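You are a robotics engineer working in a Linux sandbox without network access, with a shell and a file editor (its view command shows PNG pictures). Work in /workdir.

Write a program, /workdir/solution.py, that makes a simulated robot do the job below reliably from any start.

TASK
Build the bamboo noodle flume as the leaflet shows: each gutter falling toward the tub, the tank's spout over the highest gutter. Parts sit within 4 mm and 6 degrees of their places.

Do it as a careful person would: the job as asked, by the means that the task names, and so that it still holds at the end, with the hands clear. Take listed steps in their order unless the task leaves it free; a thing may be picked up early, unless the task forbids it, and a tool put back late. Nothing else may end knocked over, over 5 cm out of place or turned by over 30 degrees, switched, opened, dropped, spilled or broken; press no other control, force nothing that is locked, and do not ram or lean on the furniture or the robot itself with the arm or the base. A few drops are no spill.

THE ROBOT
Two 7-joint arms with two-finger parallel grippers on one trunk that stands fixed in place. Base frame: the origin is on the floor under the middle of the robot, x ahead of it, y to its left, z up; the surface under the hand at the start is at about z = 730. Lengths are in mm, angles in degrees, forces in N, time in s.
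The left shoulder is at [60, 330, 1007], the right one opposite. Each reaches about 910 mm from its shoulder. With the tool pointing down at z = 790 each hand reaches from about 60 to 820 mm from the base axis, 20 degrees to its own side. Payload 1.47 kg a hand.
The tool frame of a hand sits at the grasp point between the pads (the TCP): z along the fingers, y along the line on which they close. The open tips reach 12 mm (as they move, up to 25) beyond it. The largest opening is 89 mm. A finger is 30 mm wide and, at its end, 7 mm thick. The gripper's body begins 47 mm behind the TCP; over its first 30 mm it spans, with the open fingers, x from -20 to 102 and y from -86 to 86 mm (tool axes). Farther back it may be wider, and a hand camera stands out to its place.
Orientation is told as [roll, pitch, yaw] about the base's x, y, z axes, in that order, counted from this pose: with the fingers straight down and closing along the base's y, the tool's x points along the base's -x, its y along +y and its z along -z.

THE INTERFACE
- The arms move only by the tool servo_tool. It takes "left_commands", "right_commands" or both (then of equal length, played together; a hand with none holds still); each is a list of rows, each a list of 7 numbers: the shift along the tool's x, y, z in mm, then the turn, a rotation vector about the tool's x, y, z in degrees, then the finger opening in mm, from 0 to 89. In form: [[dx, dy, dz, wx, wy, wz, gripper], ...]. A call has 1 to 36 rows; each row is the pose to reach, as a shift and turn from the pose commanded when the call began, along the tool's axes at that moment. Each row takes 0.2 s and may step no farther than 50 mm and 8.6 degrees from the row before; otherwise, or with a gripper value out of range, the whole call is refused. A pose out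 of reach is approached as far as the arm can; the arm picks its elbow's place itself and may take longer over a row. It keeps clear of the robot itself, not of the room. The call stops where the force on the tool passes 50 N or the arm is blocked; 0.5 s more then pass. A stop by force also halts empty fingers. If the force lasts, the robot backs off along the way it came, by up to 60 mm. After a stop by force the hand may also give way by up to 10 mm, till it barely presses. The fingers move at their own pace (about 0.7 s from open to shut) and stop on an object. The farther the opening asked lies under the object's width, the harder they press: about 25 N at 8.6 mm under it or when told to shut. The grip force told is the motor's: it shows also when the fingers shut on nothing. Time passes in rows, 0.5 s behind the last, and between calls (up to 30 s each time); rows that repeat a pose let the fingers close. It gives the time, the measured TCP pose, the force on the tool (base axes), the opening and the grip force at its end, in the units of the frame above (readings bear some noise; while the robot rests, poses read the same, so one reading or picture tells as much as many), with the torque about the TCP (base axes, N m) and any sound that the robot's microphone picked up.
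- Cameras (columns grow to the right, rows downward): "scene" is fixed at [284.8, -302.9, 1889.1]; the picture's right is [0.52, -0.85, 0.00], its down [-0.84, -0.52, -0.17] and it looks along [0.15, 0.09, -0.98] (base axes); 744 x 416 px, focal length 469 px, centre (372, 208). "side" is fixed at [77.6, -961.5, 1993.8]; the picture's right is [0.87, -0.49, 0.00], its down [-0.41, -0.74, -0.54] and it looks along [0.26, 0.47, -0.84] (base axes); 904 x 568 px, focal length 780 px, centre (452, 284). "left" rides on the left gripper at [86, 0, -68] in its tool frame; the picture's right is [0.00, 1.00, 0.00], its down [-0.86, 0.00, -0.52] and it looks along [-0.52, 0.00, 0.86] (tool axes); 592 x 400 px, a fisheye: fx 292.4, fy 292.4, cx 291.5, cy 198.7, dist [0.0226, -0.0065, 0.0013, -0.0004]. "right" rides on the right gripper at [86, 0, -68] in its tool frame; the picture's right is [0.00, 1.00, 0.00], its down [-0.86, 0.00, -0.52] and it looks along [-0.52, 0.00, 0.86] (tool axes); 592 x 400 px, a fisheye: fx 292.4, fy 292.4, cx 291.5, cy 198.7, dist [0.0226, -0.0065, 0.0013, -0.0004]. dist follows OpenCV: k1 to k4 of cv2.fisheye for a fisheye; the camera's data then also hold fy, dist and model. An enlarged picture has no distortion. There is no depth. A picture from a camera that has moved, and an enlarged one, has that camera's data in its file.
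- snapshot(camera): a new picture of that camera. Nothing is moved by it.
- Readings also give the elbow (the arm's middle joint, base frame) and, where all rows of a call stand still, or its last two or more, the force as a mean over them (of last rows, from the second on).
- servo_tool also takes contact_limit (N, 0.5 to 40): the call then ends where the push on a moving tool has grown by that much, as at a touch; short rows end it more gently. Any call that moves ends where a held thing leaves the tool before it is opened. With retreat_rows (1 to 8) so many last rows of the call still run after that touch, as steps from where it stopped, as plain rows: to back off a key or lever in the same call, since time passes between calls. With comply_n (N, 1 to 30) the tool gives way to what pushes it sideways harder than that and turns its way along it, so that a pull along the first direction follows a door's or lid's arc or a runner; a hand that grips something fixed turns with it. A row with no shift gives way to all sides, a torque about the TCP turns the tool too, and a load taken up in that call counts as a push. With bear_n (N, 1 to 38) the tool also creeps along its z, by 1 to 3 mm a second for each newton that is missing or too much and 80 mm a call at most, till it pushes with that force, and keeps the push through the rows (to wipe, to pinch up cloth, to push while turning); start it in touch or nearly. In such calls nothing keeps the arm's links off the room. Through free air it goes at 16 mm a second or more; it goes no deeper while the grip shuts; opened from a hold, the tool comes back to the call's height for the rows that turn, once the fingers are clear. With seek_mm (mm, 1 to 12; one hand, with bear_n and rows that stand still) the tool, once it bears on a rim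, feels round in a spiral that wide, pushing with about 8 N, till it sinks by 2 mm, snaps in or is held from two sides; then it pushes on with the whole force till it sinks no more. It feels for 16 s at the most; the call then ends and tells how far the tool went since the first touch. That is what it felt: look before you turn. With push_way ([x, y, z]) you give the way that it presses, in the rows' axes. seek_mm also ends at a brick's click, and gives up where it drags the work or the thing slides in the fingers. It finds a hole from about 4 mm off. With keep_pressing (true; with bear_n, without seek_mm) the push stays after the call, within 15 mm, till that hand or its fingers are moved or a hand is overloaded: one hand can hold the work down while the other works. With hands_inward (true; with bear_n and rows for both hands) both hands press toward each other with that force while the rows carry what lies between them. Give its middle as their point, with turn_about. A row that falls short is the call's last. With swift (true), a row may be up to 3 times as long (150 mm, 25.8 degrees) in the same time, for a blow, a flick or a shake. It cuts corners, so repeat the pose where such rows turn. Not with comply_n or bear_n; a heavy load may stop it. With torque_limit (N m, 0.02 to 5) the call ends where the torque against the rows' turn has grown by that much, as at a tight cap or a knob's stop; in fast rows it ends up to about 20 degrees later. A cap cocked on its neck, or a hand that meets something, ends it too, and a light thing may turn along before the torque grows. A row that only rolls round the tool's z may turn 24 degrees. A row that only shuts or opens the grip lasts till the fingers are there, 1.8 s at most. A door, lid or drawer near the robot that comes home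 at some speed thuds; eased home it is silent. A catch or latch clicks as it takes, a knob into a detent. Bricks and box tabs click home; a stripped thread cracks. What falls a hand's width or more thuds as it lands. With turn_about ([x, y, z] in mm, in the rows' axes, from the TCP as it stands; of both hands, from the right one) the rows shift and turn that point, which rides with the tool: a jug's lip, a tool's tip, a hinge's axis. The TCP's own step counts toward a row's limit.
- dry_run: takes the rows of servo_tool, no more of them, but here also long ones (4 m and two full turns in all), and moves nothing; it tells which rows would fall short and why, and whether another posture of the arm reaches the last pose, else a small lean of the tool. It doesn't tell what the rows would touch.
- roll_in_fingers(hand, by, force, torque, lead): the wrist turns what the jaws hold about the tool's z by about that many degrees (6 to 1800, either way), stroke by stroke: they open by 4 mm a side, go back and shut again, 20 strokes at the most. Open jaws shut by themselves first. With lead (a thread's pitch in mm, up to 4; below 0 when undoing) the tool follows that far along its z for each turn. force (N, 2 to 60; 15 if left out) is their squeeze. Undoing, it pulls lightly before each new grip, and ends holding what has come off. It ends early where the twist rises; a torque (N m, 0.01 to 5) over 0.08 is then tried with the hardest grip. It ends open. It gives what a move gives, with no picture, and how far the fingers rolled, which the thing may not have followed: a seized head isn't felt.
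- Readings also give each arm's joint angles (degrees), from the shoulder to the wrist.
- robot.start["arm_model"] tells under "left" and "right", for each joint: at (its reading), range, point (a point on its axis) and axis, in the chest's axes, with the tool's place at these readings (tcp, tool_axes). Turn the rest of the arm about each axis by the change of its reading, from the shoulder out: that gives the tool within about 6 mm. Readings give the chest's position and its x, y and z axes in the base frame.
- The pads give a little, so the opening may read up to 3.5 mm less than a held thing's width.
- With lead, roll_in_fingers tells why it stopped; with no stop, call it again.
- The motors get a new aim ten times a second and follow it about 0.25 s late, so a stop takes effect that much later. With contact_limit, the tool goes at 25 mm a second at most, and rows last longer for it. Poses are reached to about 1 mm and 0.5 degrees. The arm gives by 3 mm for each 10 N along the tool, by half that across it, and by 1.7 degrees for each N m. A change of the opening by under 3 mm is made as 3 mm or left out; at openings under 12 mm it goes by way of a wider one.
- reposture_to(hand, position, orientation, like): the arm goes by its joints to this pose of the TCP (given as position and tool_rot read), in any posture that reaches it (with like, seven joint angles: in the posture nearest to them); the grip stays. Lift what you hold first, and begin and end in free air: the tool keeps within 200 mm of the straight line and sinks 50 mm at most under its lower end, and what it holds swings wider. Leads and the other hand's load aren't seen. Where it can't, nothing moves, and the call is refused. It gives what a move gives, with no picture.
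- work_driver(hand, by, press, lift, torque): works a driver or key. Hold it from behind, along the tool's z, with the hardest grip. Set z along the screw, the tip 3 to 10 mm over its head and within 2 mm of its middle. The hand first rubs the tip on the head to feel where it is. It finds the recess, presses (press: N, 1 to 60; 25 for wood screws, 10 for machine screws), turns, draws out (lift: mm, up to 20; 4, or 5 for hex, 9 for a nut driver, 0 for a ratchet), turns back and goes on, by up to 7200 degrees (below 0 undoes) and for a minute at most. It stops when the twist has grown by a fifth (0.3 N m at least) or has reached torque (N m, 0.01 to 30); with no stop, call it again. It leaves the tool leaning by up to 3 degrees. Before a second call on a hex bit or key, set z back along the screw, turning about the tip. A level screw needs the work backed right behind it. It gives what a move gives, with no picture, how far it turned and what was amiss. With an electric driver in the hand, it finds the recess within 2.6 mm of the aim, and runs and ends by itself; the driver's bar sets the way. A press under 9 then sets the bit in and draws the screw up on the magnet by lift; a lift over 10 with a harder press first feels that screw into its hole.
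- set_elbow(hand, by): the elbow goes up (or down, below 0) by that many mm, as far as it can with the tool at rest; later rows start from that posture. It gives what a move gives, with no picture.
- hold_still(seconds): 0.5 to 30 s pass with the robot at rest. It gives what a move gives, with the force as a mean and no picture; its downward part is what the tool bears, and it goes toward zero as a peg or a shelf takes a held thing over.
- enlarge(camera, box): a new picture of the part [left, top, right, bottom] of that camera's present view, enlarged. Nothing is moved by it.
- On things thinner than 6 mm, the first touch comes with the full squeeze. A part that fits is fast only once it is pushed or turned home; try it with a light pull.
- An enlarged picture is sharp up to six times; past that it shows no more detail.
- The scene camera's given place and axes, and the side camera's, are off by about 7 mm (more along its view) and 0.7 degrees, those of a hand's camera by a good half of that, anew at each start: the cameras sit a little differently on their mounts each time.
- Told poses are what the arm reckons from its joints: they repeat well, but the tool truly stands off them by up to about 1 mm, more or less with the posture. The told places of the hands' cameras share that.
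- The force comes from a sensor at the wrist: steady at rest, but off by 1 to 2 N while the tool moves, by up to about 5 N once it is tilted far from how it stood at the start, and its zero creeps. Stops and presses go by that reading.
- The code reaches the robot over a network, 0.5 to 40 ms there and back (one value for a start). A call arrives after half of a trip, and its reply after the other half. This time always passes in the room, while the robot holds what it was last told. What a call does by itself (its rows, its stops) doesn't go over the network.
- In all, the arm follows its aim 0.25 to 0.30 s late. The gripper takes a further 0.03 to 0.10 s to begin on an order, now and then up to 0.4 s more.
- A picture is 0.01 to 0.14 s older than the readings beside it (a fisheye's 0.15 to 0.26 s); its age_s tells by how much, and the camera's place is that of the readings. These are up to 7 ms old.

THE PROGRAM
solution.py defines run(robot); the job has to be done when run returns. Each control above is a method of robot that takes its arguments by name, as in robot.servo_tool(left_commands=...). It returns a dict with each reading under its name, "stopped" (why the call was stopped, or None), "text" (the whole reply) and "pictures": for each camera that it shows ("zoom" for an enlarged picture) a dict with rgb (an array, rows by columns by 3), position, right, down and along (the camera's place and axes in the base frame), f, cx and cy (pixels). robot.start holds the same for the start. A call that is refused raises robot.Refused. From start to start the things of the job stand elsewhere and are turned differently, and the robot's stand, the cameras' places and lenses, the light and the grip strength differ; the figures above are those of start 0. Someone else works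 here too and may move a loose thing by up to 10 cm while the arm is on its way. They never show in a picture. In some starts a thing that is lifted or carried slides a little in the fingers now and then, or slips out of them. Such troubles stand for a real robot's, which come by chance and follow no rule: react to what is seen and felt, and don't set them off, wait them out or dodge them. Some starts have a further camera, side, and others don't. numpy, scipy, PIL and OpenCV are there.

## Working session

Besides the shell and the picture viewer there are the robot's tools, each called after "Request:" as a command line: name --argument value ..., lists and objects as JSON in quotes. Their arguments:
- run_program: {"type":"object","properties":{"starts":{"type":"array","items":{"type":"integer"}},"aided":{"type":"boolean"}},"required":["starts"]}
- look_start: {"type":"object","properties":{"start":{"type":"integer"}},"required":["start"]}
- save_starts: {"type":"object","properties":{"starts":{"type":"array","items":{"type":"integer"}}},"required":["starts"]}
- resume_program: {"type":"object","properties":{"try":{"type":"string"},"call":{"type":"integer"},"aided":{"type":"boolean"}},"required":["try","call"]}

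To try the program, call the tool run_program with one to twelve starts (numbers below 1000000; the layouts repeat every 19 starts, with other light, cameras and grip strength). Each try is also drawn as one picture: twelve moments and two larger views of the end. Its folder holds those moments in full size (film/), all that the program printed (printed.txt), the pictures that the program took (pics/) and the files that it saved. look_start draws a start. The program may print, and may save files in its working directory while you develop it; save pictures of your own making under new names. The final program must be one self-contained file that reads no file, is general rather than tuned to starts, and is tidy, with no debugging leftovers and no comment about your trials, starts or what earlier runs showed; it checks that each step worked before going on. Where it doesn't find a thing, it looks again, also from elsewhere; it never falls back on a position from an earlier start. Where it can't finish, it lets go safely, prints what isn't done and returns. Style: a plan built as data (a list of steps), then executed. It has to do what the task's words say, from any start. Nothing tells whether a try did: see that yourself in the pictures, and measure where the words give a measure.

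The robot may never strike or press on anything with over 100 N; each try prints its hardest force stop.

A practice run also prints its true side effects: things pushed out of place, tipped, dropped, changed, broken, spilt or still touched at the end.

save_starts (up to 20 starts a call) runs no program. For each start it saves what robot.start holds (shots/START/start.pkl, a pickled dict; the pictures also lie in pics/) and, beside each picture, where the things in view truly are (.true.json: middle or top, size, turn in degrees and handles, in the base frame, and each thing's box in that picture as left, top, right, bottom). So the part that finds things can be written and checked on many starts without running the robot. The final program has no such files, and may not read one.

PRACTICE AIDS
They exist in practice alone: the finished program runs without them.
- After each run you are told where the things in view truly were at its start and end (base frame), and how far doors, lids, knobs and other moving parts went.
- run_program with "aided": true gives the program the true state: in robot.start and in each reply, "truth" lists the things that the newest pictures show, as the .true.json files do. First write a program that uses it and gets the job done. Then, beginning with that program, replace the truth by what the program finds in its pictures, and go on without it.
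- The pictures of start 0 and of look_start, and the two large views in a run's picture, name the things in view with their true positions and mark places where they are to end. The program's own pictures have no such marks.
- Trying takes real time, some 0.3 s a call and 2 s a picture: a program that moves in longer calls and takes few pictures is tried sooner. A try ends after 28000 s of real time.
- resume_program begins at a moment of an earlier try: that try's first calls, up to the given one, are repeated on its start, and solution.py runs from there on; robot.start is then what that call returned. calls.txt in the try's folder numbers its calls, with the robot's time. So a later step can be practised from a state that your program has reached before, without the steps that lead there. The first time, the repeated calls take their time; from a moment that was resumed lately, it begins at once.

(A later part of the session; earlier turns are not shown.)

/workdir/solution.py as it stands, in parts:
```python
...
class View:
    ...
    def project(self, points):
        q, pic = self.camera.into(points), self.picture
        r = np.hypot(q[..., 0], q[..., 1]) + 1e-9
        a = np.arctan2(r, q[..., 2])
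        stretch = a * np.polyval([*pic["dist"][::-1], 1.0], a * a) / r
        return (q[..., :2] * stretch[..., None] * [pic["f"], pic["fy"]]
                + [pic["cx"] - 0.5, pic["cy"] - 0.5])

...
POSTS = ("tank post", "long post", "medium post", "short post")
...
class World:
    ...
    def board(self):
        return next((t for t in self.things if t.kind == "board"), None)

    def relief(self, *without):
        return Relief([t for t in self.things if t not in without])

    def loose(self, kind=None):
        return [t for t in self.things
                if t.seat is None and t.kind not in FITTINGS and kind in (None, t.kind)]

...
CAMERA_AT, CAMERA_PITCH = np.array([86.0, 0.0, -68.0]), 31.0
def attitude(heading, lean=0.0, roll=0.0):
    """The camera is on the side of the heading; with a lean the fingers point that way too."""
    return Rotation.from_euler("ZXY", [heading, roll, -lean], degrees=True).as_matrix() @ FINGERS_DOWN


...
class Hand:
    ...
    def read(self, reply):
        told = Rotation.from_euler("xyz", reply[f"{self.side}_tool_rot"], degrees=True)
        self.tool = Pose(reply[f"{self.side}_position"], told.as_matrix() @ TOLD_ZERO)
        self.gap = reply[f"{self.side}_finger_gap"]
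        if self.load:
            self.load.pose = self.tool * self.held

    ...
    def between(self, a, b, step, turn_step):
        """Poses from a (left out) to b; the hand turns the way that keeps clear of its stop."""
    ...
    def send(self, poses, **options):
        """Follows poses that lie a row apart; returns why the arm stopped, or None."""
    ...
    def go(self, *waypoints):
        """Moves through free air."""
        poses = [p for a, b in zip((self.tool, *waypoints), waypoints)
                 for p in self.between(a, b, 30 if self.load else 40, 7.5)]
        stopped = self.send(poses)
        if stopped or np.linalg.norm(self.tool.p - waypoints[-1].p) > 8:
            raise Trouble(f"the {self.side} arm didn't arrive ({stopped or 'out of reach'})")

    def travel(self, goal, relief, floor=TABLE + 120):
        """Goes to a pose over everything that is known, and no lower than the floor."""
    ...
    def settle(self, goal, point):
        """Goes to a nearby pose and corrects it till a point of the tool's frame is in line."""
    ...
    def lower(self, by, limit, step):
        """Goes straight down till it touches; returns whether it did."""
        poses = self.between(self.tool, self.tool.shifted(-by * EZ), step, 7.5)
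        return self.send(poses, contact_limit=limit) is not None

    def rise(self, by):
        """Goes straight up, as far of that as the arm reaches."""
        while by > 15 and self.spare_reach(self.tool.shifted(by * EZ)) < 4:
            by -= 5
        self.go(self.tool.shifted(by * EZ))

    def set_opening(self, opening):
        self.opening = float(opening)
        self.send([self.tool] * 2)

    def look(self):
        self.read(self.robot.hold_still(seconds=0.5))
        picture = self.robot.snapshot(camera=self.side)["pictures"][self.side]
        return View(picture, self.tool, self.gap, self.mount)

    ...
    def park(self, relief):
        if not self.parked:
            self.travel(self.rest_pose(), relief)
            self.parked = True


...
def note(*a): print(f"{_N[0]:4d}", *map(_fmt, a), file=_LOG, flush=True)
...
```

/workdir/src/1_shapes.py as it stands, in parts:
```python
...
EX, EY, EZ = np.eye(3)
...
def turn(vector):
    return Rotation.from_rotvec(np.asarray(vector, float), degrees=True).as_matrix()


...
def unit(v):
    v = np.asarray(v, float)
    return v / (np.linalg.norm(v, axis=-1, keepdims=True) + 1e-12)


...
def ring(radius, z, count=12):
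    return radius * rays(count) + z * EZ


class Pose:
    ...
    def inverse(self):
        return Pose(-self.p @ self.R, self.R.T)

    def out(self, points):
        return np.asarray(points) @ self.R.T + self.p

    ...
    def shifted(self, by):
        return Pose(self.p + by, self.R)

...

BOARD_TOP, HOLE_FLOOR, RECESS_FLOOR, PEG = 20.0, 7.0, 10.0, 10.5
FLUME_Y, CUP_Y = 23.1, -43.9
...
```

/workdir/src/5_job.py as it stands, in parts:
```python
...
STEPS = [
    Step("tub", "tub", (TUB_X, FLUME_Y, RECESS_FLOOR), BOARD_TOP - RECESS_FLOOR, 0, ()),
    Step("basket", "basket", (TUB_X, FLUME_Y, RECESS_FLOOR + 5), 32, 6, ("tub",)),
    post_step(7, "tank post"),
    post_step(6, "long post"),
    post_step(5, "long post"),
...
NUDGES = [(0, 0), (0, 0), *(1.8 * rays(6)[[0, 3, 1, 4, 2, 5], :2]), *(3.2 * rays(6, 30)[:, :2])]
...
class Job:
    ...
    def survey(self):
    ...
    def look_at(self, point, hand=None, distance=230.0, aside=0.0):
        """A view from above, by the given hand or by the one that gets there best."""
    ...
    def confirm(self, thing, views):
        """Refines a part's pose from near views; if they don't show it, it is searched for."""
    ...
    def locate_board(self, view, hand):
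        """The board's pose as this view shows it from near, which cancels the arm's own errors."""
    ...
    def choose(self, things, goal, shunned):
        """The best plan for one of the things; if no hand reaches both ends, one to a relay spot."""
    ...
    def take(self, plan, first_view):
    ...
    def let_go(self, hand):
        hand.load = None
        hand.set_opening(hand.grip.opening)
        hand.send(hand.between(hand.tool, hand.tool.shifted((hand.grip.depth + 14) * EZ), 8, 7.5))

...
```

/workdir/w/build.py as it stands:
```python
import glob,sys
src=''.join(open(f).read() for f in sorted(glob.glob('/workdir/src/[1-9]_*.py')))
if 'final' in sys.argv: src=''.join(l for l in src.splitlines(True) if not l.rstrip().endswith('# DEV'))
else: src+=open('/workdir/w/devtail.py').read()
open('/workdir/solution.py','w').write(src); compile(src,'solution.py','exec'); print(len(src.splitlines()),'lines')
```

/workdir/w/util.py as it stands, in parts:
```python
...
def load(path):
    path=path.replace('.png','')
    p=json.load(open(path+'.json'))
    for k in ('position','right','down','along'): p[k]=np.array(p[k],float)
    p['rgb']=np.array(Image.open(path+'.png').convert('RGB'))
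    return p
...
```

View /workdir/w/m1.png

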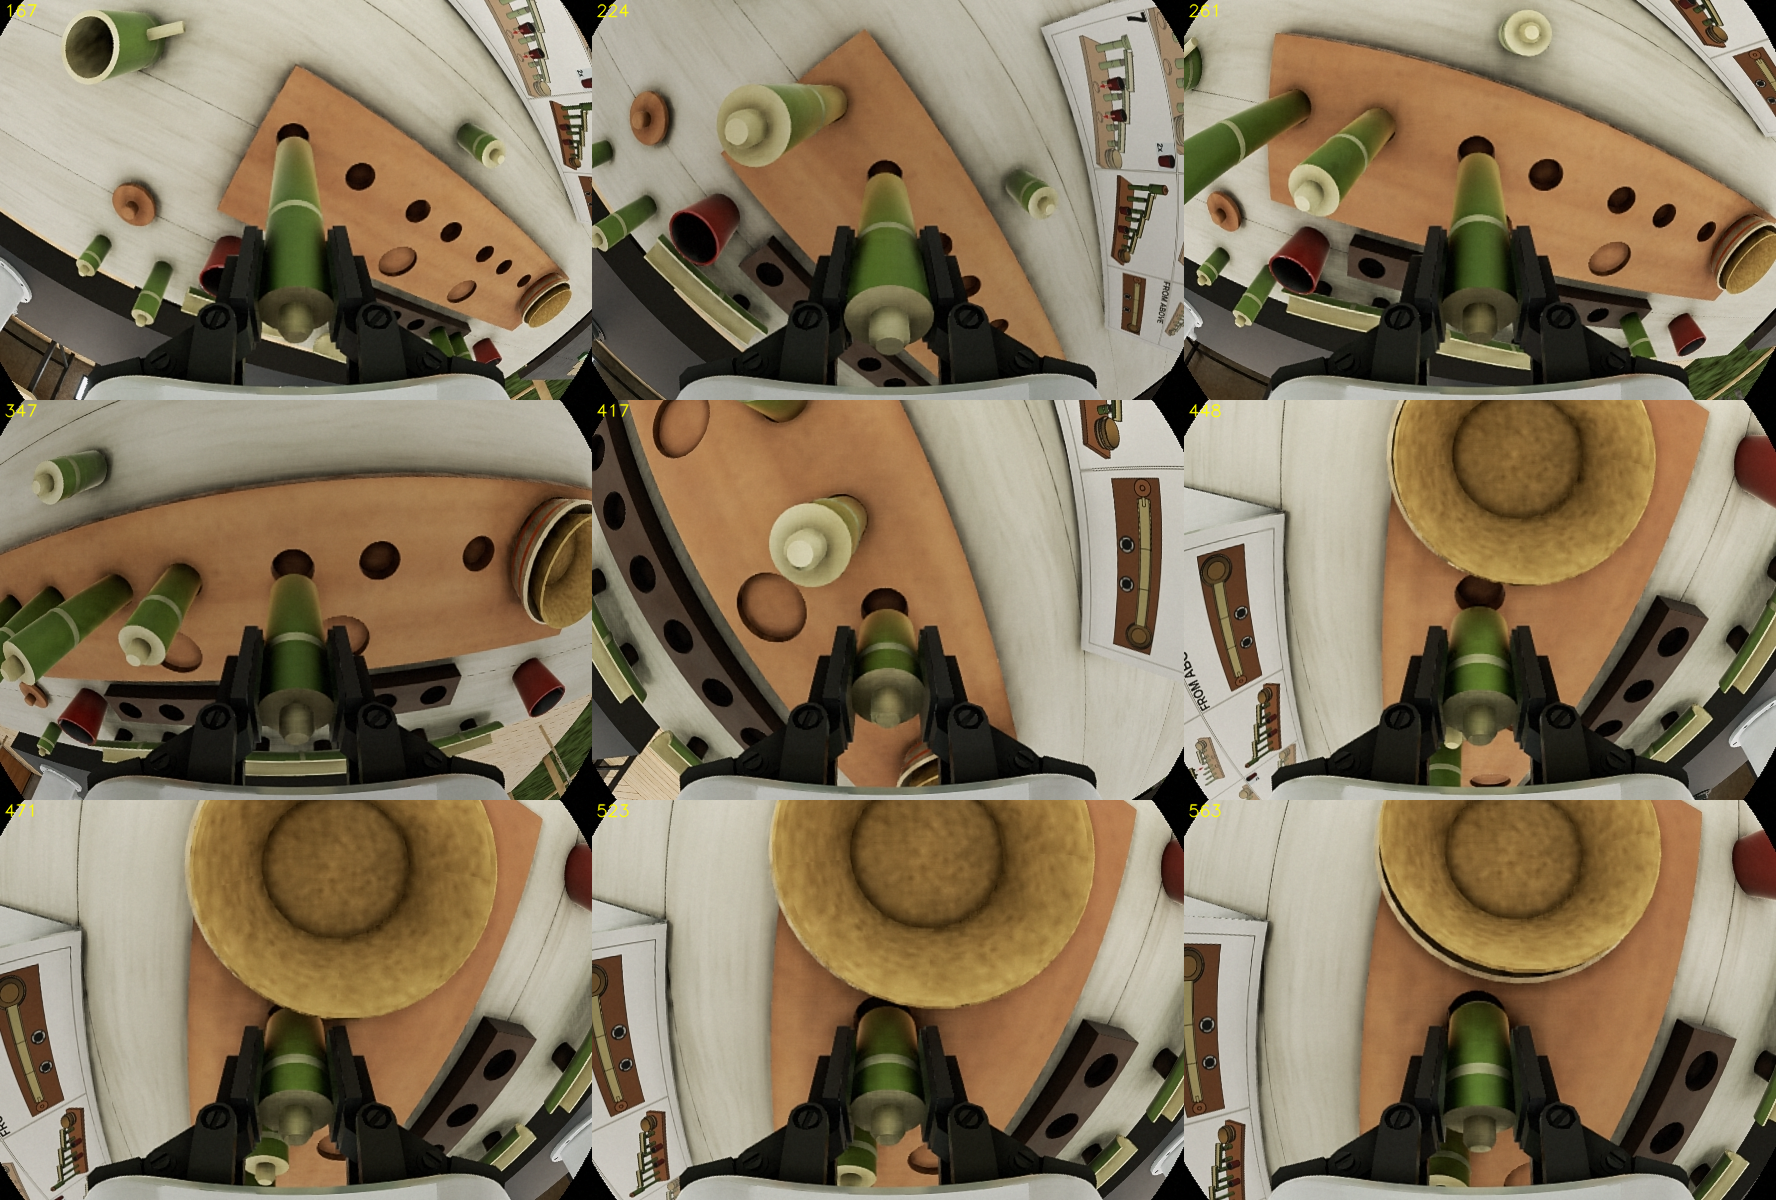

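```bash
cd /workdir && ls shots | head -30 | tr '\n' ' '; python3 -c "
import json;d=json.load(open('shots/3/pics/000_scene.true.json'));
for t in (d if isinstance(d,list) else d.get('things',d))[:30]: print(t)" | cut -c1-330; grep -v "robot:" runs/010_start3/log.txt | cut -c1-150 | sed -n '205,400p' | grep -v " board " | grep -v "load short"
```

```text
0 1 10 11 12 13 14 15 16 17 18 2 3 4 5 6 7 8 9 {'name': 'flume board', 'centre': [538.0, -316.0, 740.0], 'size': [610.0, 160.0, 20.0], 'yaw': -90.0, 'tilt': 0, 'foot_top_z': [730.0, 750.0], 'box': [300, 106, 447, 261]}
{'name': 'tank post', 'centre': [409.0, -128.0, 817.0], 'size': [28.0, 28.0, 160.0], 'yaw': -91.0, 'tilt': 0, 'foot_top_z': [737.0, 897.0], 'box': [356, 228, 367, 247]}
{'name': 'long post', 'centre': [405.0, -407.0, 801.0], 'size': [28.0, 28.0, 128.0], 'yaw': -91.0, 'tilt': 0, 'foot_top_z': [737.0, 865.0], 'box': [416, 164, 429, 185]}
{'name': 'long post', 'centre': [407.0, -239.0, 801.0], 'size': [28.0, 28.0, 128.0], 'yaw': -91.0, 'tilt': 0, 'foot_top_z': [737.0, 865.0], 'box': [382, 203, 393, 222]}
{'name': 'medium post', 'centre': [404.0, -463.0, 785.0], 'size': [28.0, 28.0, 96.0], 'yaw': -91.0, 'tilt': 0, 'foot_top_z': [737.0, 833.0], 'box': [428, 156, 439, 173]}
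{'name': 'medium post', 'centre': [320.0, 20.0, 778.0], 'size': [28.0, 28.0, 96.0], 'yaw': 157.0, 'tilt': 0, 'foot_top_z': [730.0, 826.0], 'box': [346, 292, 357, 304]}
{'name': 'short post', 'centre': [313.0, 113.0, 762.0], 'size': [28.0, 28.0, 64.0], 'yaw': -2.0, 'tilt': 0, 'foot_top_z': [730.0, 794.0], 'box': [327, 320, 338, 330]}
{'name': 'short post', 'centre': [658.0, -196.0, 762.0], 'size': [28.0, 28.0, 64.0], 'yaw': -174.0, 'tilt': 0, 'foot_top_z': [730.0, 794.0], 'box': [315, 171, 325, 184]}
{'name': 'bamboo gutter', 'centre': [325.0, -101.0, 752.0], 'size': [161.0, 44.0, 44.0], 'yaw': -89.0, 'tilt': 0, 'foot_top_z': [730.0, 774.0], 'box': [355, 242, 400, 291]}
{'name': 'bamboo gutter', 'centre': [310.0, -303.0, 752.0], 'size': [161.0, 44.0, 44.0], 'yaw': -103.0, 'tilt': 0, 'foot_top_z': [730.0, 774.0], 'box': [399, 201, 447, 240]}
{'name': 'bamboo gutter', 'centre': [295.0, -510.0, 752.0], 'size': [161.0, 44.0, 44.0], 'yaw': -93.0, 'tilt': 0, 'foot_top_z': [730.0, 774.0], 'box': [446, 158, 487, 199]}
{'name': 'bamboo tank', 'centre': [585.0, 118.0, 770.0], 'size': [84.0, 54.0, 80.0], 'yaw': -55.0, 'tilt': 0, 'foot_top_z': [730.0, 810.0]}
{'name': 'tank lid', 'centre': [407.0, 78.0, 743.0], 'size': [56.0, 56.0, 27.0], 'yaw': -173.0, 'tilt': 0, 'foot_top_z': [730.0, 757.0], 'box': [309, 285, 327, 304]}
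{'name': 'noodle tub', 'centre': [714.0, -714.0, 749.0], 'size': [110.0, 107.0, 37.0], 'yaw': 119.0, 'tilt': 0, 'foot_top_z': [730.0, 767.0], 'box': [392, 55, 418, 84]}
{'name': 'straining basket', 'centre': [433.0, -795.0, 752.0], 'size': [98.0, 96.0, 43.0], 'yaw': -64.0, 'tilt': 0, 'foot_top_z': [730.0, 773.0], 'box': [471, 85, 499, 111]}
{'name': 'dipping cup', 'centre': [400.0, -49.0, 758.0], 'size': [56.0, 55.0, 55.0], 'yaw': 91.0, 'tilt': 0, 'foot_top_z': [730.0, 785.0], 'box': [338, 252, 357, 272]}
 597 lowered short post True 19.19 [-0.7 -3.5] [-1.6 -2.8]
 611 lowered short post True 20.39 [1.7 -2.5] [1.6 -2.8]
 629 lowered short post True 16.63 [2.5 0.1] [3.2 -0.0]
 647 lowered short post True 10.35 [-1.4 0.5] (0, 0)
 661 lowered short post True 14.20 [0.6 0.2] (0, 0)
 681 lowered short post True 14.21 [2.5 1.0] [1.6 0.9]
 697 lowered short post True 11.91 [-3.1 -1.0] [-1.6 -0.9]
 707 TROUBLE post 1 the right arm didn't arrive (out of reach)
 708 TROUBLE post 1 the right arm didn't arrive (out of reach)
 712 confirm <short post [626.3 -201.7 979.6] y0.5 t3> 0.72 [-3.8 0.9 0.0] 0.95
 712 plan post 1 right 2.78 True (623,-202,1027 h36 l12 r-2) (561,-474,785 h-90 l10 r0)
 717 absent <short post [637.0 -196.4 1057.3] y24.0 t7> 0.01
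 723 found <short post [555.3 -363.9 730.0] y0.0 t0> 0.70
 731 lowered short post False -4.94 [0.3 -0.6] (0, 0)
 733 TROUBLE post 1 things were moved
 733 TROUBLE post 1 no hand can bring the short post to its place
 733 TROUBLE post 1 no hand can bring the short post to its place
 733 TROUBLE post 1 no hand can bring the short post to its place
 737 confirm <gutter [326.9 -101.8 730.0] y-89.4 t0> 0.99 [0.3 0.5 0.0] 0.91
 737 plan middle gutter right 1.11 True (327,-102,776 h91 l-0 r0) (562,-296,869 h90 l-0 r0)
 741 confirm <gutter [326.4 -101.1 730.0] y-89.5 t0> 0.86 [-0.5 0.7 0.0] 0.85
 747 gap 43.50 [0.2 -0.3 -0.1]
 753 load gutter 1.00 [-0.3 1.1 7.6] [-6.4 -5.4 -0.3]
 759 load gutter 0.98 [-0.1 -0.8 -0.3] [-4.7 0.6 0.0]
 763 load gutter 0.99 [0.3 -0.1 -0.5] [-0.8 0.1 -0.0]
 765 lowered gutter True 11.99 [0.9 0.5] (0, 0)
 768 load gutter 0.99 [-0.1 -0.4 0.1] [-1.0 -0.0 0.0]
 770 lowered gutter True 12.11 [1.0 -0.4] (0, 0)
 773 load gutter 0.99 [0.0 0.3 -0.2] [0.1 0.3 -0.0]
 778 lowered gutter True 12.54 [1.7 1.1] [1.6 0.9]
 781 load gutter 0.99 [0.1 0.0 0.1] [-0.2 0.1 0.0]
 783 lowered gutter True 12.49 [-1.3 -0.8] [-1.6 -0.9]
 786 load gutter 0.97 [-0.1 -0.1 0.2] [1.1 -0.2 -0.1]
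 791 lowered gutter True 12.27 [0.1 1.7] [0.0 1.8]
 794 load gutter 0.99 [-0.1 -0.3 -0.2] [-1.4 0.3 -0.0]
 798 load gutter 0.98 [-0.1 0.1 -0.5] [-0.6 -0.0 0.0]
 802 lowered gutter True 12.97 [-0.2 -1.4] [-0.0 -1.8]
 805 load gutter 0.99 [0.2 -0.2 0.1] [-0.6 0.0 0.0]
 807 lowered gutter True 13.06 [-0.9 0.8] [-1.6 0.9]
 810 load gutter 0.97 [-0.1 0.0 -0.0] [1.0 -0.1 0.0]
 812 lowered gutter True 12.42 [2.3 -0.8] [1.6 -0.9]
 815 load gutter 0.97 [-0.0 -0.1 -0.2] [-1.1 0.2 -0.1]
 819 lowered gutter True 13.13 [2.1 2.9] [1.6 2.8]
 822 load gutter 0.97 [0.2 0.3 0.8] [1.2 -0.1 0.1]
 827 load gutter 0.97 [-0.1 -0.3 -0.2] [0.2 0.1 -0.1]
 831 load gutter 0.97 [0.2 0.1 -0.1] [-0.3 0.0 -0.0]
 835 lowered gutter True 12.66 [-1.4 2.9] [-1.6 2.8]
 838 load gutter 0.97 [-0.1 0.1 -0.3] [0.3 -0.1 0.0]
 844 load gutter 0.97 [-0.2 -0.0 -0.0] [-0.0 0.1 0.0]
 847 load gutter 0.97 [0.2 -0.2 -0.0] [-0.3 -0.1 0.0]
 852 lowered gutter True 13.08 [-2.9 1.0] [-3.2 0.0]
 855 load gutter 0.96 [-0.0 0.3 0.1] [0.1 0.1 -0.0]
 858 load gutter 0.98 [0.1 0.1 -0.1] [-0.2 0.0 -0.0]
 861 load gutter 0.97 [-0.0 -0.2 -0.1] [-0.1 -0.0 0.1]
 866 lowered gutter True 13.02 [-0.4 -2.3] [-1.6 -2.8]
 869 load gutter 0.98 [-0.2 0.0 0.3] [0.2 -0.1 -0.1]
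 875 load gutter 0.98 [0.2 0.0 -0.1] [-0.1 0.1 0.0]
 880 load gutter 0.97 [-0.2 0.1 -0.2] [-0.0 -0.1 -0.0]
 882 lowered gutter True 12.35 [2.4 -2.7] [1.6 -2.8]
 885 load gutter 0.98 [0.2 -0.3 0.0] [-0.4 0.1 -0.0]
 889 load gutter 0.97 [-0.4 0.1 0.1] [0.2 0.0 0.0]
 895 load gutter 0.98 [0.3 0.1 0.3] [0.1 -0.1 -0.1]
 900 lowered gutter True 12.15 [3.3 0.3] [3.2 -0.0]
 906 load gutter 0.94 [-0.3 0.1 0.0] [5.7 0.2 0.2]
 909 load gutter 0.95 [-0.0 1.5 1.5] [5.5 -0.7 0.3]
 913 load gutter 0.97 [-0.1 1.4 -0.6] [9.1 0.3 0.2]
 916 lowered gutter True 0.71 [1.2 -0.1] (0, 0)
 918 TROUBLE middle gutter the gutter doesn't go into its place
 923 confirm <gutter [295.7 -510.7 730.0] y-92.6 t0> 0.99 [-0.2 -0.4 0.0] 0.97
 923 plan middle gutter right 1.44 True (296,-511,776 h-93 l-0 r0) (562,-296,869 h-90 l-0 r0)
 926 confirm <gutter [295.8 -510.8 730.0] y-92.8 t0> 0.87 [0.1 -0.1 0.0] 0.94
 932 gap 43.50 [-0.2 -0.2 -0.1]
 938 load gutter 0.99 [0.2 -1.5 4.1] [12.1 2.8 0.6]
 944 load gutter 0.98 [0.6 0.7 -1.1] [2.3 0.5 -0.2]
 949 load gutter 0.96 [-0.1 0.1 -1.2] [4.8 0.8 0.3]
 952 lowered gutter True 1.99 [1.8 -0.4] (0, 0)
 960 verify middle gutter 1.00 [-1.9 1.2 0.2] [8.3 0.5 -0.9]
 963 verify middle gutter 0.99 [-2.2 1.6 0.5] [9.3 0.3 -0.9]
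 966 verify middle gutter 0.99 [-1.9 1.5 0.6] [9.4 0.4 -1.0]
 969 confirm <gutter [332.0 -102.2 730.0] y-89.5 t0> 1.00 [5.1 -0.4 0.0] 0.93
 969 plan highest gutter right 1.70 True (332,-102,776 h91 l-0 r0) (563,-156,901 h90 l-0 r0)
 973 confirm <gutter [331.8 -101.4 730.0] y-89.9 t0> 0.96 [-0.2 0.7 0.0] 0.84
 978 gap 44.00 [-0.1 -0.5 0.1]
 983 load gutter 0.99 [0.1 1.5 0.6] [-6.6 -0.4 -0.5]
 989 load gutter 0.93 [-0.3 -0.7 -0.9] [-7.0 0.8 0.7]
 995 load gutter 0.94 [0.1 -0.3 0.3] [6.6 -0.7 -0.1]
1000 lowered gutter True 10.45 [1.0 -0.2] (0, 0)
1003 load gutter 0.94 [0.0 0.4 -0.6] [-6.7 1.0 0.4]
1006 load gutter 0.92 [0.1 0.1 1.0] [7.7 -0.5 -0.3]
1012 load gutter 0.90 [-0.2 -0.1 -0.6] [-7.3 0.6 0.3]
1014 lowered gutter True 12.65 [1.2 0.2] (0, 0)
1017 load gutter 0.95 [-0.1 -0.3 0.3] [8.4 -0.8 -0.3]
1023 load gutter 0.92 [0.1 0.0 0.2] [-6.5 0.8 0.3]
1027 load gutter 0.94 [0.1 -0.1 -1.2] [-2.4 0.0 0.1]
1029 lowered gutter True 13.02 [3.0 1.8] [1.6 0.9]
1032 load gutter 0.95 [-0.2 -0.1 1.0] [10.2 0.2 -0.4]
1038 load gutter 0.92 [-0.3 0.6 1.4] [4.1 0.8 -0.6]
1043 load gutter 0.97 [0.5 0.2 -1.0] [-4.6 -0.9 0.1]
1045 lowered gutter True 10.07 [-0.6 -0.9] [-1.6 -0.9]
1048 load gutter 0.90 [-0.3 -0.3 0.9] [0.8 0.7 0.2]
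1053 load gutter 0.92 [-0.1 -0.0 0.3] [1.5 0.3 -0.1]
1059 load gutter 0.91 [-0.2 0.2 -0.2] [2.0 -0.0 -0.2]
1062 lowered gutter False -1.80 [1.0 2.3] [0.0 1.8]
1069 verify highest gutter 0.99 [-2.1 2.3 0.5] [9.2 0.2 -0.8]
1072 verify highest gutter 1.00 [-2.3 2.7 0.7] [10.2 0.2 -0.9]
1075 verify highest gutter 0.99 [-2.1 2.5 0.8] [9.9 0.3 -0.9]
1081 confirm <tank [576.6 128.9 730.0] y-55.4 t0> 1.00 [-0.5 -0.8 0.0] 0.99
1081 plan tank left 0.28 True (576,129,805 h-10 l10 r0) (563,-41,962 h-45 l10 r0)
1085 confirm <tank [576.8 129.3 730.0] y-57.2 t0> 0.89 [0.2 0.4 0.0] 0.98
1091 gap 52.40 [-0.6 -0.5 0.3]
1096 load tank 0.91 [-0.1 2.7 0.4] [-0.3 -0.2 1.8]
1102 load tank 0.89 [-0.2 -0.1 -0.2] [-0.0 -0.0 -0.1]
1107 lowered tank True -0.50 [0.1 -0.1] (0, 0)
1114 verify tank 0.97 [-0.9 -0.8 0.2] [-0.4 -0.5 3.4]
1120 confirm <lid [408.7 77.8 730.0] y0.0 t0> 0.96 [0.9 0.3 0.0] 0.99
1120 plan lid right 0.29 True (409,78,769 h48 l-0 r0) (563,-41,999 h30 l-0 r0)
1123 confirm <lid [408.3 77.5 730.0] y0.0 t0> 0.89 [-0.3 -0.3 0.0] 0.93
1129 gap 17.20 [-0.0 -0.4 0.5]
1134 load lid 0.71 [5.0 0.7 -1.6] [-0.2 -14.0 0.0]
1137 load lid 0.83 [2.1 0.1 -1.6] [0.0 -6.9 -0.0]
```

```bash
cd /workdir && sed -i 's/^BOARD_TOP, HOLE_FLOOR, RECESS_FLOOR, PEG = 20.0, 7.0, 10.0, 10.5/BOARD_TOP, HOLE_FLOOR, RECESS_FLOOR, PEG = 20.0, 7.0, 13.0, 10.5/' src/1_shapes.py && sed -i 's/RECESS_FLOOR + 5), 32, 6/RECESS_FLOOR + 7.3), 30, 6/' src/5_job.py && cat > w/exp1.py <<'E'

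def zoom(hand, view, points, pad=12):
    u = view.project(points); lo = np.maximum(u.min(0) - pad, 0); hi = np.minimum(u.max(0) + pad, [591, 399])
    try: hand.robot.enlarge(camera=hand.side, box=[int(lo[0]), int(lo[1]), int(hi[0]), int(hi[1])])
    except hand.robot.Refused: pass

def rawgo(hand, goal):
    a = hand.tool; rv = Rotation.from_matrix(goal.R @ a.R.T).as_rotvec(degrees=True)
    n = int(max(np.linalg.norm(goal.p - a.p) / 30, np.linalg.norm(rv) / 6, 1)) + 1
    hand.send([Pose(a.p + (goal.p - a.p) * k / n, turn(rv * k / n) @ a.R) for k in range(1, n + 1)])
    note("raw", hand.side, hand.tool, goal)

def show(job, hand):
    other = [h for h in job.hands if h is not hand][0]
    thing = hand.load; s = hand.sign
    base = Pose([400, 120 * s, 1060], attitude(-60 * s, 0))
    hand.travel(base, job.world.relief(thing))
    obase = Pose([400, -330 * s, 1100], attitude(60 * s, 30))
    other.travel(obase, job.world.relief(thing))
    for lean in (25, 55, 85):
        rawgo(hand, Pose([400, 120 * s, 1020], attitude(-70 * s, lean)))
        target = thing.pose.out(10 * EZ)
        R = attitude(85 * s, 85); sight = attitude(85 * s, 85 - 31 + 10)[:, 2]
        rawgo(other, Pose(target - 190 * sight - R @ CAMERA_AT, R))
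        v = other.look(); note("SHOW", thing.kind, lean)
        zoom(other, v, thing.pose.out(thing.shape.cloud[::20]))
        if thing.kind in POSTS: zoom(other, v, thing.pose.out(ring(16, 0)))
        rawgo(other, other.tool.shifted([0, -90 * s, 0]))
    rawgo(other, obase); other.park(job.world.relief(thing))
    rawgo(hand, base)

def force(hand):
    r = hand.robot.hold_still(seconds=0.5); hand.read(r)
    return np.array(r[hand.side + "_contact_force"])

def experiment(job, step, showing, probing):
    world = job.world
    goal = (world.board.pose * Pose(step.seat)).shifted(step.drop * EZ)
    plan, _ = job.choose(world.loose(step.kind), goal, [])
    thing = plan.thing
    view = job.look_at(thing.middle, plan.hand); job.confirm(thing, [view])
    zoom(plan.hand, view, thing.pose.out(thing.shape.cloud[::20]))
    plan, direct = job.choose([thing], goal, [])
    hand = plan.hand
    note("PLAN", step.name, hand.side, thing.pose * plan.grasp, plan.goal * plan.grasp)
    job.take(plan, view)
    v = hand.look(); zoom(hand, v, thing.pose.out(thing.shape.cloud[::20])); note("HELD", hand.held.p, Rotation.from_matrix(hand.held.R).as_rotvec(degrees=True))
    if showing: show(job, hand)
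    goal = plan.goal.shifted(-step.drop * EZ); seat = world.board.pose.inverse() * goal
    entry = step.entry
    hand.travel(goal.shifted((entry + 30) * EZ) * hand.held.inverse(), world.relief(thing))
    v = hand.look(); board = job.locate_board(v, hand); goal = board * seat if board else goal
    zoom(hand, v, np.vstack([thing.pose.out(thing.shape.cloud[::20]), goal.out(ring(18, entry))]))
    def drop(offset, **kw):
        hand.settle(goal.shifted([*offset[:2], entry + 5]) * hand.held.inverse(), hand.held.p)
        f0 = force(hand); a = thing.pose.p - goal.p
        if kw: 
            if "seek_mm" in kw:
                hand.lower(thing.pose.p[2] - goal.p[2] + 4, 3, 1.5)
                hand.send([hand.tool] * 2, **kw)
            else: hand.send(hand.between(hand.tool, hand.tool.shifted(-(thing.pose.p[2] - goal.p[2] + 1) * EZ), 1.5, 5), **kw)
        else: hand.lower(thing.pose.p[2] - goal.p[2] - (step.drop or -4), 5, 1.5)
        f = force(hand) - f0
        note("DROP", kw, "from", hand.tool.R.T @ a * [1, 1, -1], "to", hand.tool.R.T @ ((thing.pose.p - goal.p) * [1, 1, 0]), "h", thing.pose.p[2] - goal.p[2], "F", hand.tool.R.T @ f)
        return thing.pose.p[2] - goal.p[2]
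    def up(): hand.rise(entry + 6 - (thing.pose.p[2] - goal.p[2]))
    ok = False
    for nudge in NUDGES[1:]:
        if drop(np.array(nudge)) < step.drop + 3: ok = True; break
        up()
    if ok and probing:
        x, y = unit(hand.tool.R[:, 0] * [1, 1, 0]), unit(hand.tool.R[:, 1] * [1, 1, 0])
        hand.go(hand.tool.shifted(2 * EZ)); mid = hand.tool; f0 = force(hand); ends = []
        for name, d in (("y", y), ("-y", -y), ("x", x), ("-x", -x)):
            hand.send(hand.between(hand.tool, mid.shifted(6 * d), 0.5, 5), contact_limit=1.5)
            note("PLAY", name, (thing.pose.p - goal.p) @ d, "F", (force(hand) - f0) @ d)
            ends.append(thing.pose.p - goal.p); hand.go(mid)
        centre = (ends[0] + ends[1]) @ y / 2 * y + (ends[2] + ends[3]) @ x / 2 * x
        for off, kw in ((1.5 * y, {}), (-2.5 * y, {}), (3.5 * y, {}), (2 * x, {}), (-3 * x, {}), (-3 * y, dict(comply_n=1.5)), (3.5 * y, dict(seek_mm=5, bear_n=8)), (-3.5 * x, dict(seek_mm=5, bear_n=8))):
            up(); drop(centre + off, **kw)
        up(); v = hand.look(); zoom(hand, v, np.vstack([thing.pose.out(thing.shape.cloud[::20]), goal.out(ring(18, entry))]))
        for nudge in NUDGES[1:]:
            if drop(centre[:2] + nudge) < 3: break
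            up()
    job.let_go(hand); thing.seat = Pose(step.seat); thing.pose = world.board.pose * thing.seat
    for aside in (0, 70):
        v = job.look_at(thing.pose.out(thing.shape.height * EZ), hand, 170, aside); zoom(hand, v, thing.pose.out(thing.shape.cloud[::20]))

def _run(robot):
    job = Job(robot); job.survey()
    S = {s.name: s for s in STEPS}
    v = job.look_at(job.world.board.pose.out([79, FLUME_Y, 20]), job.hands[1], 150)
    zoom(job.hands[1], v, job.world.board.pose.out(ring(16, 20) + [79, FLUME_Y, 0]))
    zoom(job.hands[1], v, job.world.board.pose.out(ring(27, 20) + [49, CUP_Y, 0]))
    import os
    showing = int(robot.start["right_position"][0] * 10) == 2759
    for name, first in (("post 2", 1), ("post 1", 0), ("lowest gutter", 1), ("post 7", 1), ("tank", 1), ("lid", 1), ("first cup", 1)):
        try: experiment(job, S[name], showing and first and name != "post 7", first and not showing)
        except Trouble as t:
            note("TROUBLE", name, t)
            for h in job.hands:
                if h.load: h.load = None; h.set_opening(89)
E
python3 w/build.py && cat w/exp1.py >> solution.py && python3 -c "compile(open('/workdir/solution.py').read(),'s','exec')"
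```

```text
1541 lines
```

Request:
run_program --starts '[0,2]' --aided true

```text
start 0: the program ran to its end; ended at 764 s after 601 calls; force stops 0; side effects: none; picture: runs/011_start0/film.png
truly, at the start (base frame, mm): flume board middle [537.0, -250.0, 740.0], turned -90.0 degrees; tank post middle [411.0, -68.0, 817.0], turned -90.0 degrees; long post middle [410.0, -348.0, 801.0], turned -90.0 degrees; long post middle [411.0, -180.0, 801.0], turned -90.0 degrees; medium post middle [416.0, -567.0, 778.0], turned 160.0 degrees; medium post middle [675.0, -156.0, 778.0], turned -139.0 degrees; short post middle [411.0, -124.0, 769.0], turned -90.0 degrees; short post middle [410.0, -292.0, 769.0], turned -90.0 degrees; bamboo gutter middle [327.0, -41.0, 752.0], turned -85.0 degrees; bamboo gutter middle [306.0, -246.0, 752.0], turned -94.0 degrees; bamboo gutter middle [321.0, -500.0, 752.0], turned 89.0 degrees; bamboo tank middle [612.0, 177.0, 770.0], turned 35.0 degrees; tank lid middle [433.0, 150.0, 743.0], turned -123.0 degrees; noodle tub middle [717.0, -570.0, 749.0], turned -180.0 degrees; straining basket middle [572.0, -668.0, 752.0], turned 74.0 degrees; dipping cup middle [322.0, 128.0, 758.0], turned -92.0 degrees
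truly, at the end (base frame, mm): flume board middle [535.0, -250.0, 740.0], turned -90.0 degrees; tank post middle [560.0, 25.0, 817.0], turned -73.0 degrees; long post middle [410.0, -348.0, 801.0], turned -90.0 degrees; long post middle [411.0, -180.0, 801.0], turned -90.0 degrees; medium post middle [416.0, -567.0, 778.0], turned 160.0 degrees; medium post middle [675.0, -156.0, 778.0], turned -139.0 degrees; short post middle [411.0, -124.0, 769.0], turned -90.0 degrees; short post middle [558.0, -329.0, 769.0], turned -147.0 degrees; bamboo gutter middle [327.0, -41.0, 752.0], turned -85.0 degrees; bamboo gutter middle [306.0, -246.0, 752.0], turned -94.0 degrees; bamboo gutter middle [562.0, -374.0, 796.0], turned -92.0 degrees; bamboo tank middle [560.0, 9.0, 926.0], turned -91.0 degrees; tank lid middle [560.0, 25.0, 972.0], turned -141.0 degrees; noodle tub middle [717.0, -570.0, 749.0], turned -180.0 degrees; straining basket middle [572.0, -668.0, 752.0], turned 74.0 degrees; dipping cup middle [492.0, -158.0, 771.0], turned -135.0 degrees

start 2: the program ran to its end; ended at 1248 s after 913 calls; force stops 0; side effects: none; picture: runs/011_start2/film.png
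truly, at the start (base frame, mm): flume board middle [637.0, -200.0, 740.0], turned -90.0 degrees; tank post middle [500.0, -32.0, 817.0], turned -90.0 degrees; long post middle [500.0, -312.0, 801.0], turned -90.0 degrees; long post middle [500.0, -144.0, 801.0], turned -90.0 degrees; medium post middle [420.0, -524.0, 778.0], turned 34.0 degrees; medium post middle [371.0, -194.0, 778.0], turned -83.0 degrees; short post middle [368.0, -116.0, 762.0], turned 40.0 degrees; short post middle [366.0, -272.0, 762.0], turned -119.0 degrees; bamboo gutter middle [416.0, 25.0, 752.0], turned 80.0 degrees; bamboo gutter middle [435.0, -197.0, 752.0], turned -89.0 degrees; bamboo gutter middle [425.0, -397.0, 752.0], turned -90.0 degrees; bamboo tank middle [858.0, 161.0, 770.0], turned -70.0 degrees; tank lid middle [496.0, 292.0, 743.0], turned -137.0 degrees; noodle tub middle [787.0, -648.0, 749.0], turned 52.0 degrees; straining basket middle [512.0, -586.0, 752.0], turned 83.0 degrees; dipping cup middle [559.0, 151.0, 758.0], turned -97.0 degrees
truly, at the end (base frame, mm): flume board middle [630.0, -205.0, 740.0], turned -91.0 degrees; tank post middle [659.0, 69.0, 817.0], turned -69.0 degrees; long post middle [500.0, -312.0, 801.0], turned -90.0 degrees; long post middle [500.0, -144.0, 801.0], turned -90.0 degrees; medium post middle [420.0, -524.0, 778.0], turned 34.0 degrees; medium post middle [371.0, -194.0, 778.0], turned -83.0 degrees; short post middle [647.0, -368.0, 770.0], turned -79.0 degrees; short post middle [659.0, -277.0, 782.0], turned -165.0 degrees; bamboo gutter middle [643.0, -333.0, 818.0], turned -91.0 degrees; bamboo gutter middle [435.0, -197.0, 752.0], turned -89.0 degrees; bamboo gutter middle [425.0, -397.0, 752.0], turned -90.0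 degrees; bamboo tank middle [660.0, 54.0, 926.0], turned -88.0 degrees; tank lid middle [659.0, 70.0, 972.0], turned 133.0 degrees; noodle tub middle [787.0, -648.0, 749.0], turned 52.0 degrees; straining basket middle [512.0, -586.0, 752.0], turned 83.0 degrees; dipping cup middle [559.0, 151.0, 758.0], turned -97.0 degrees
```

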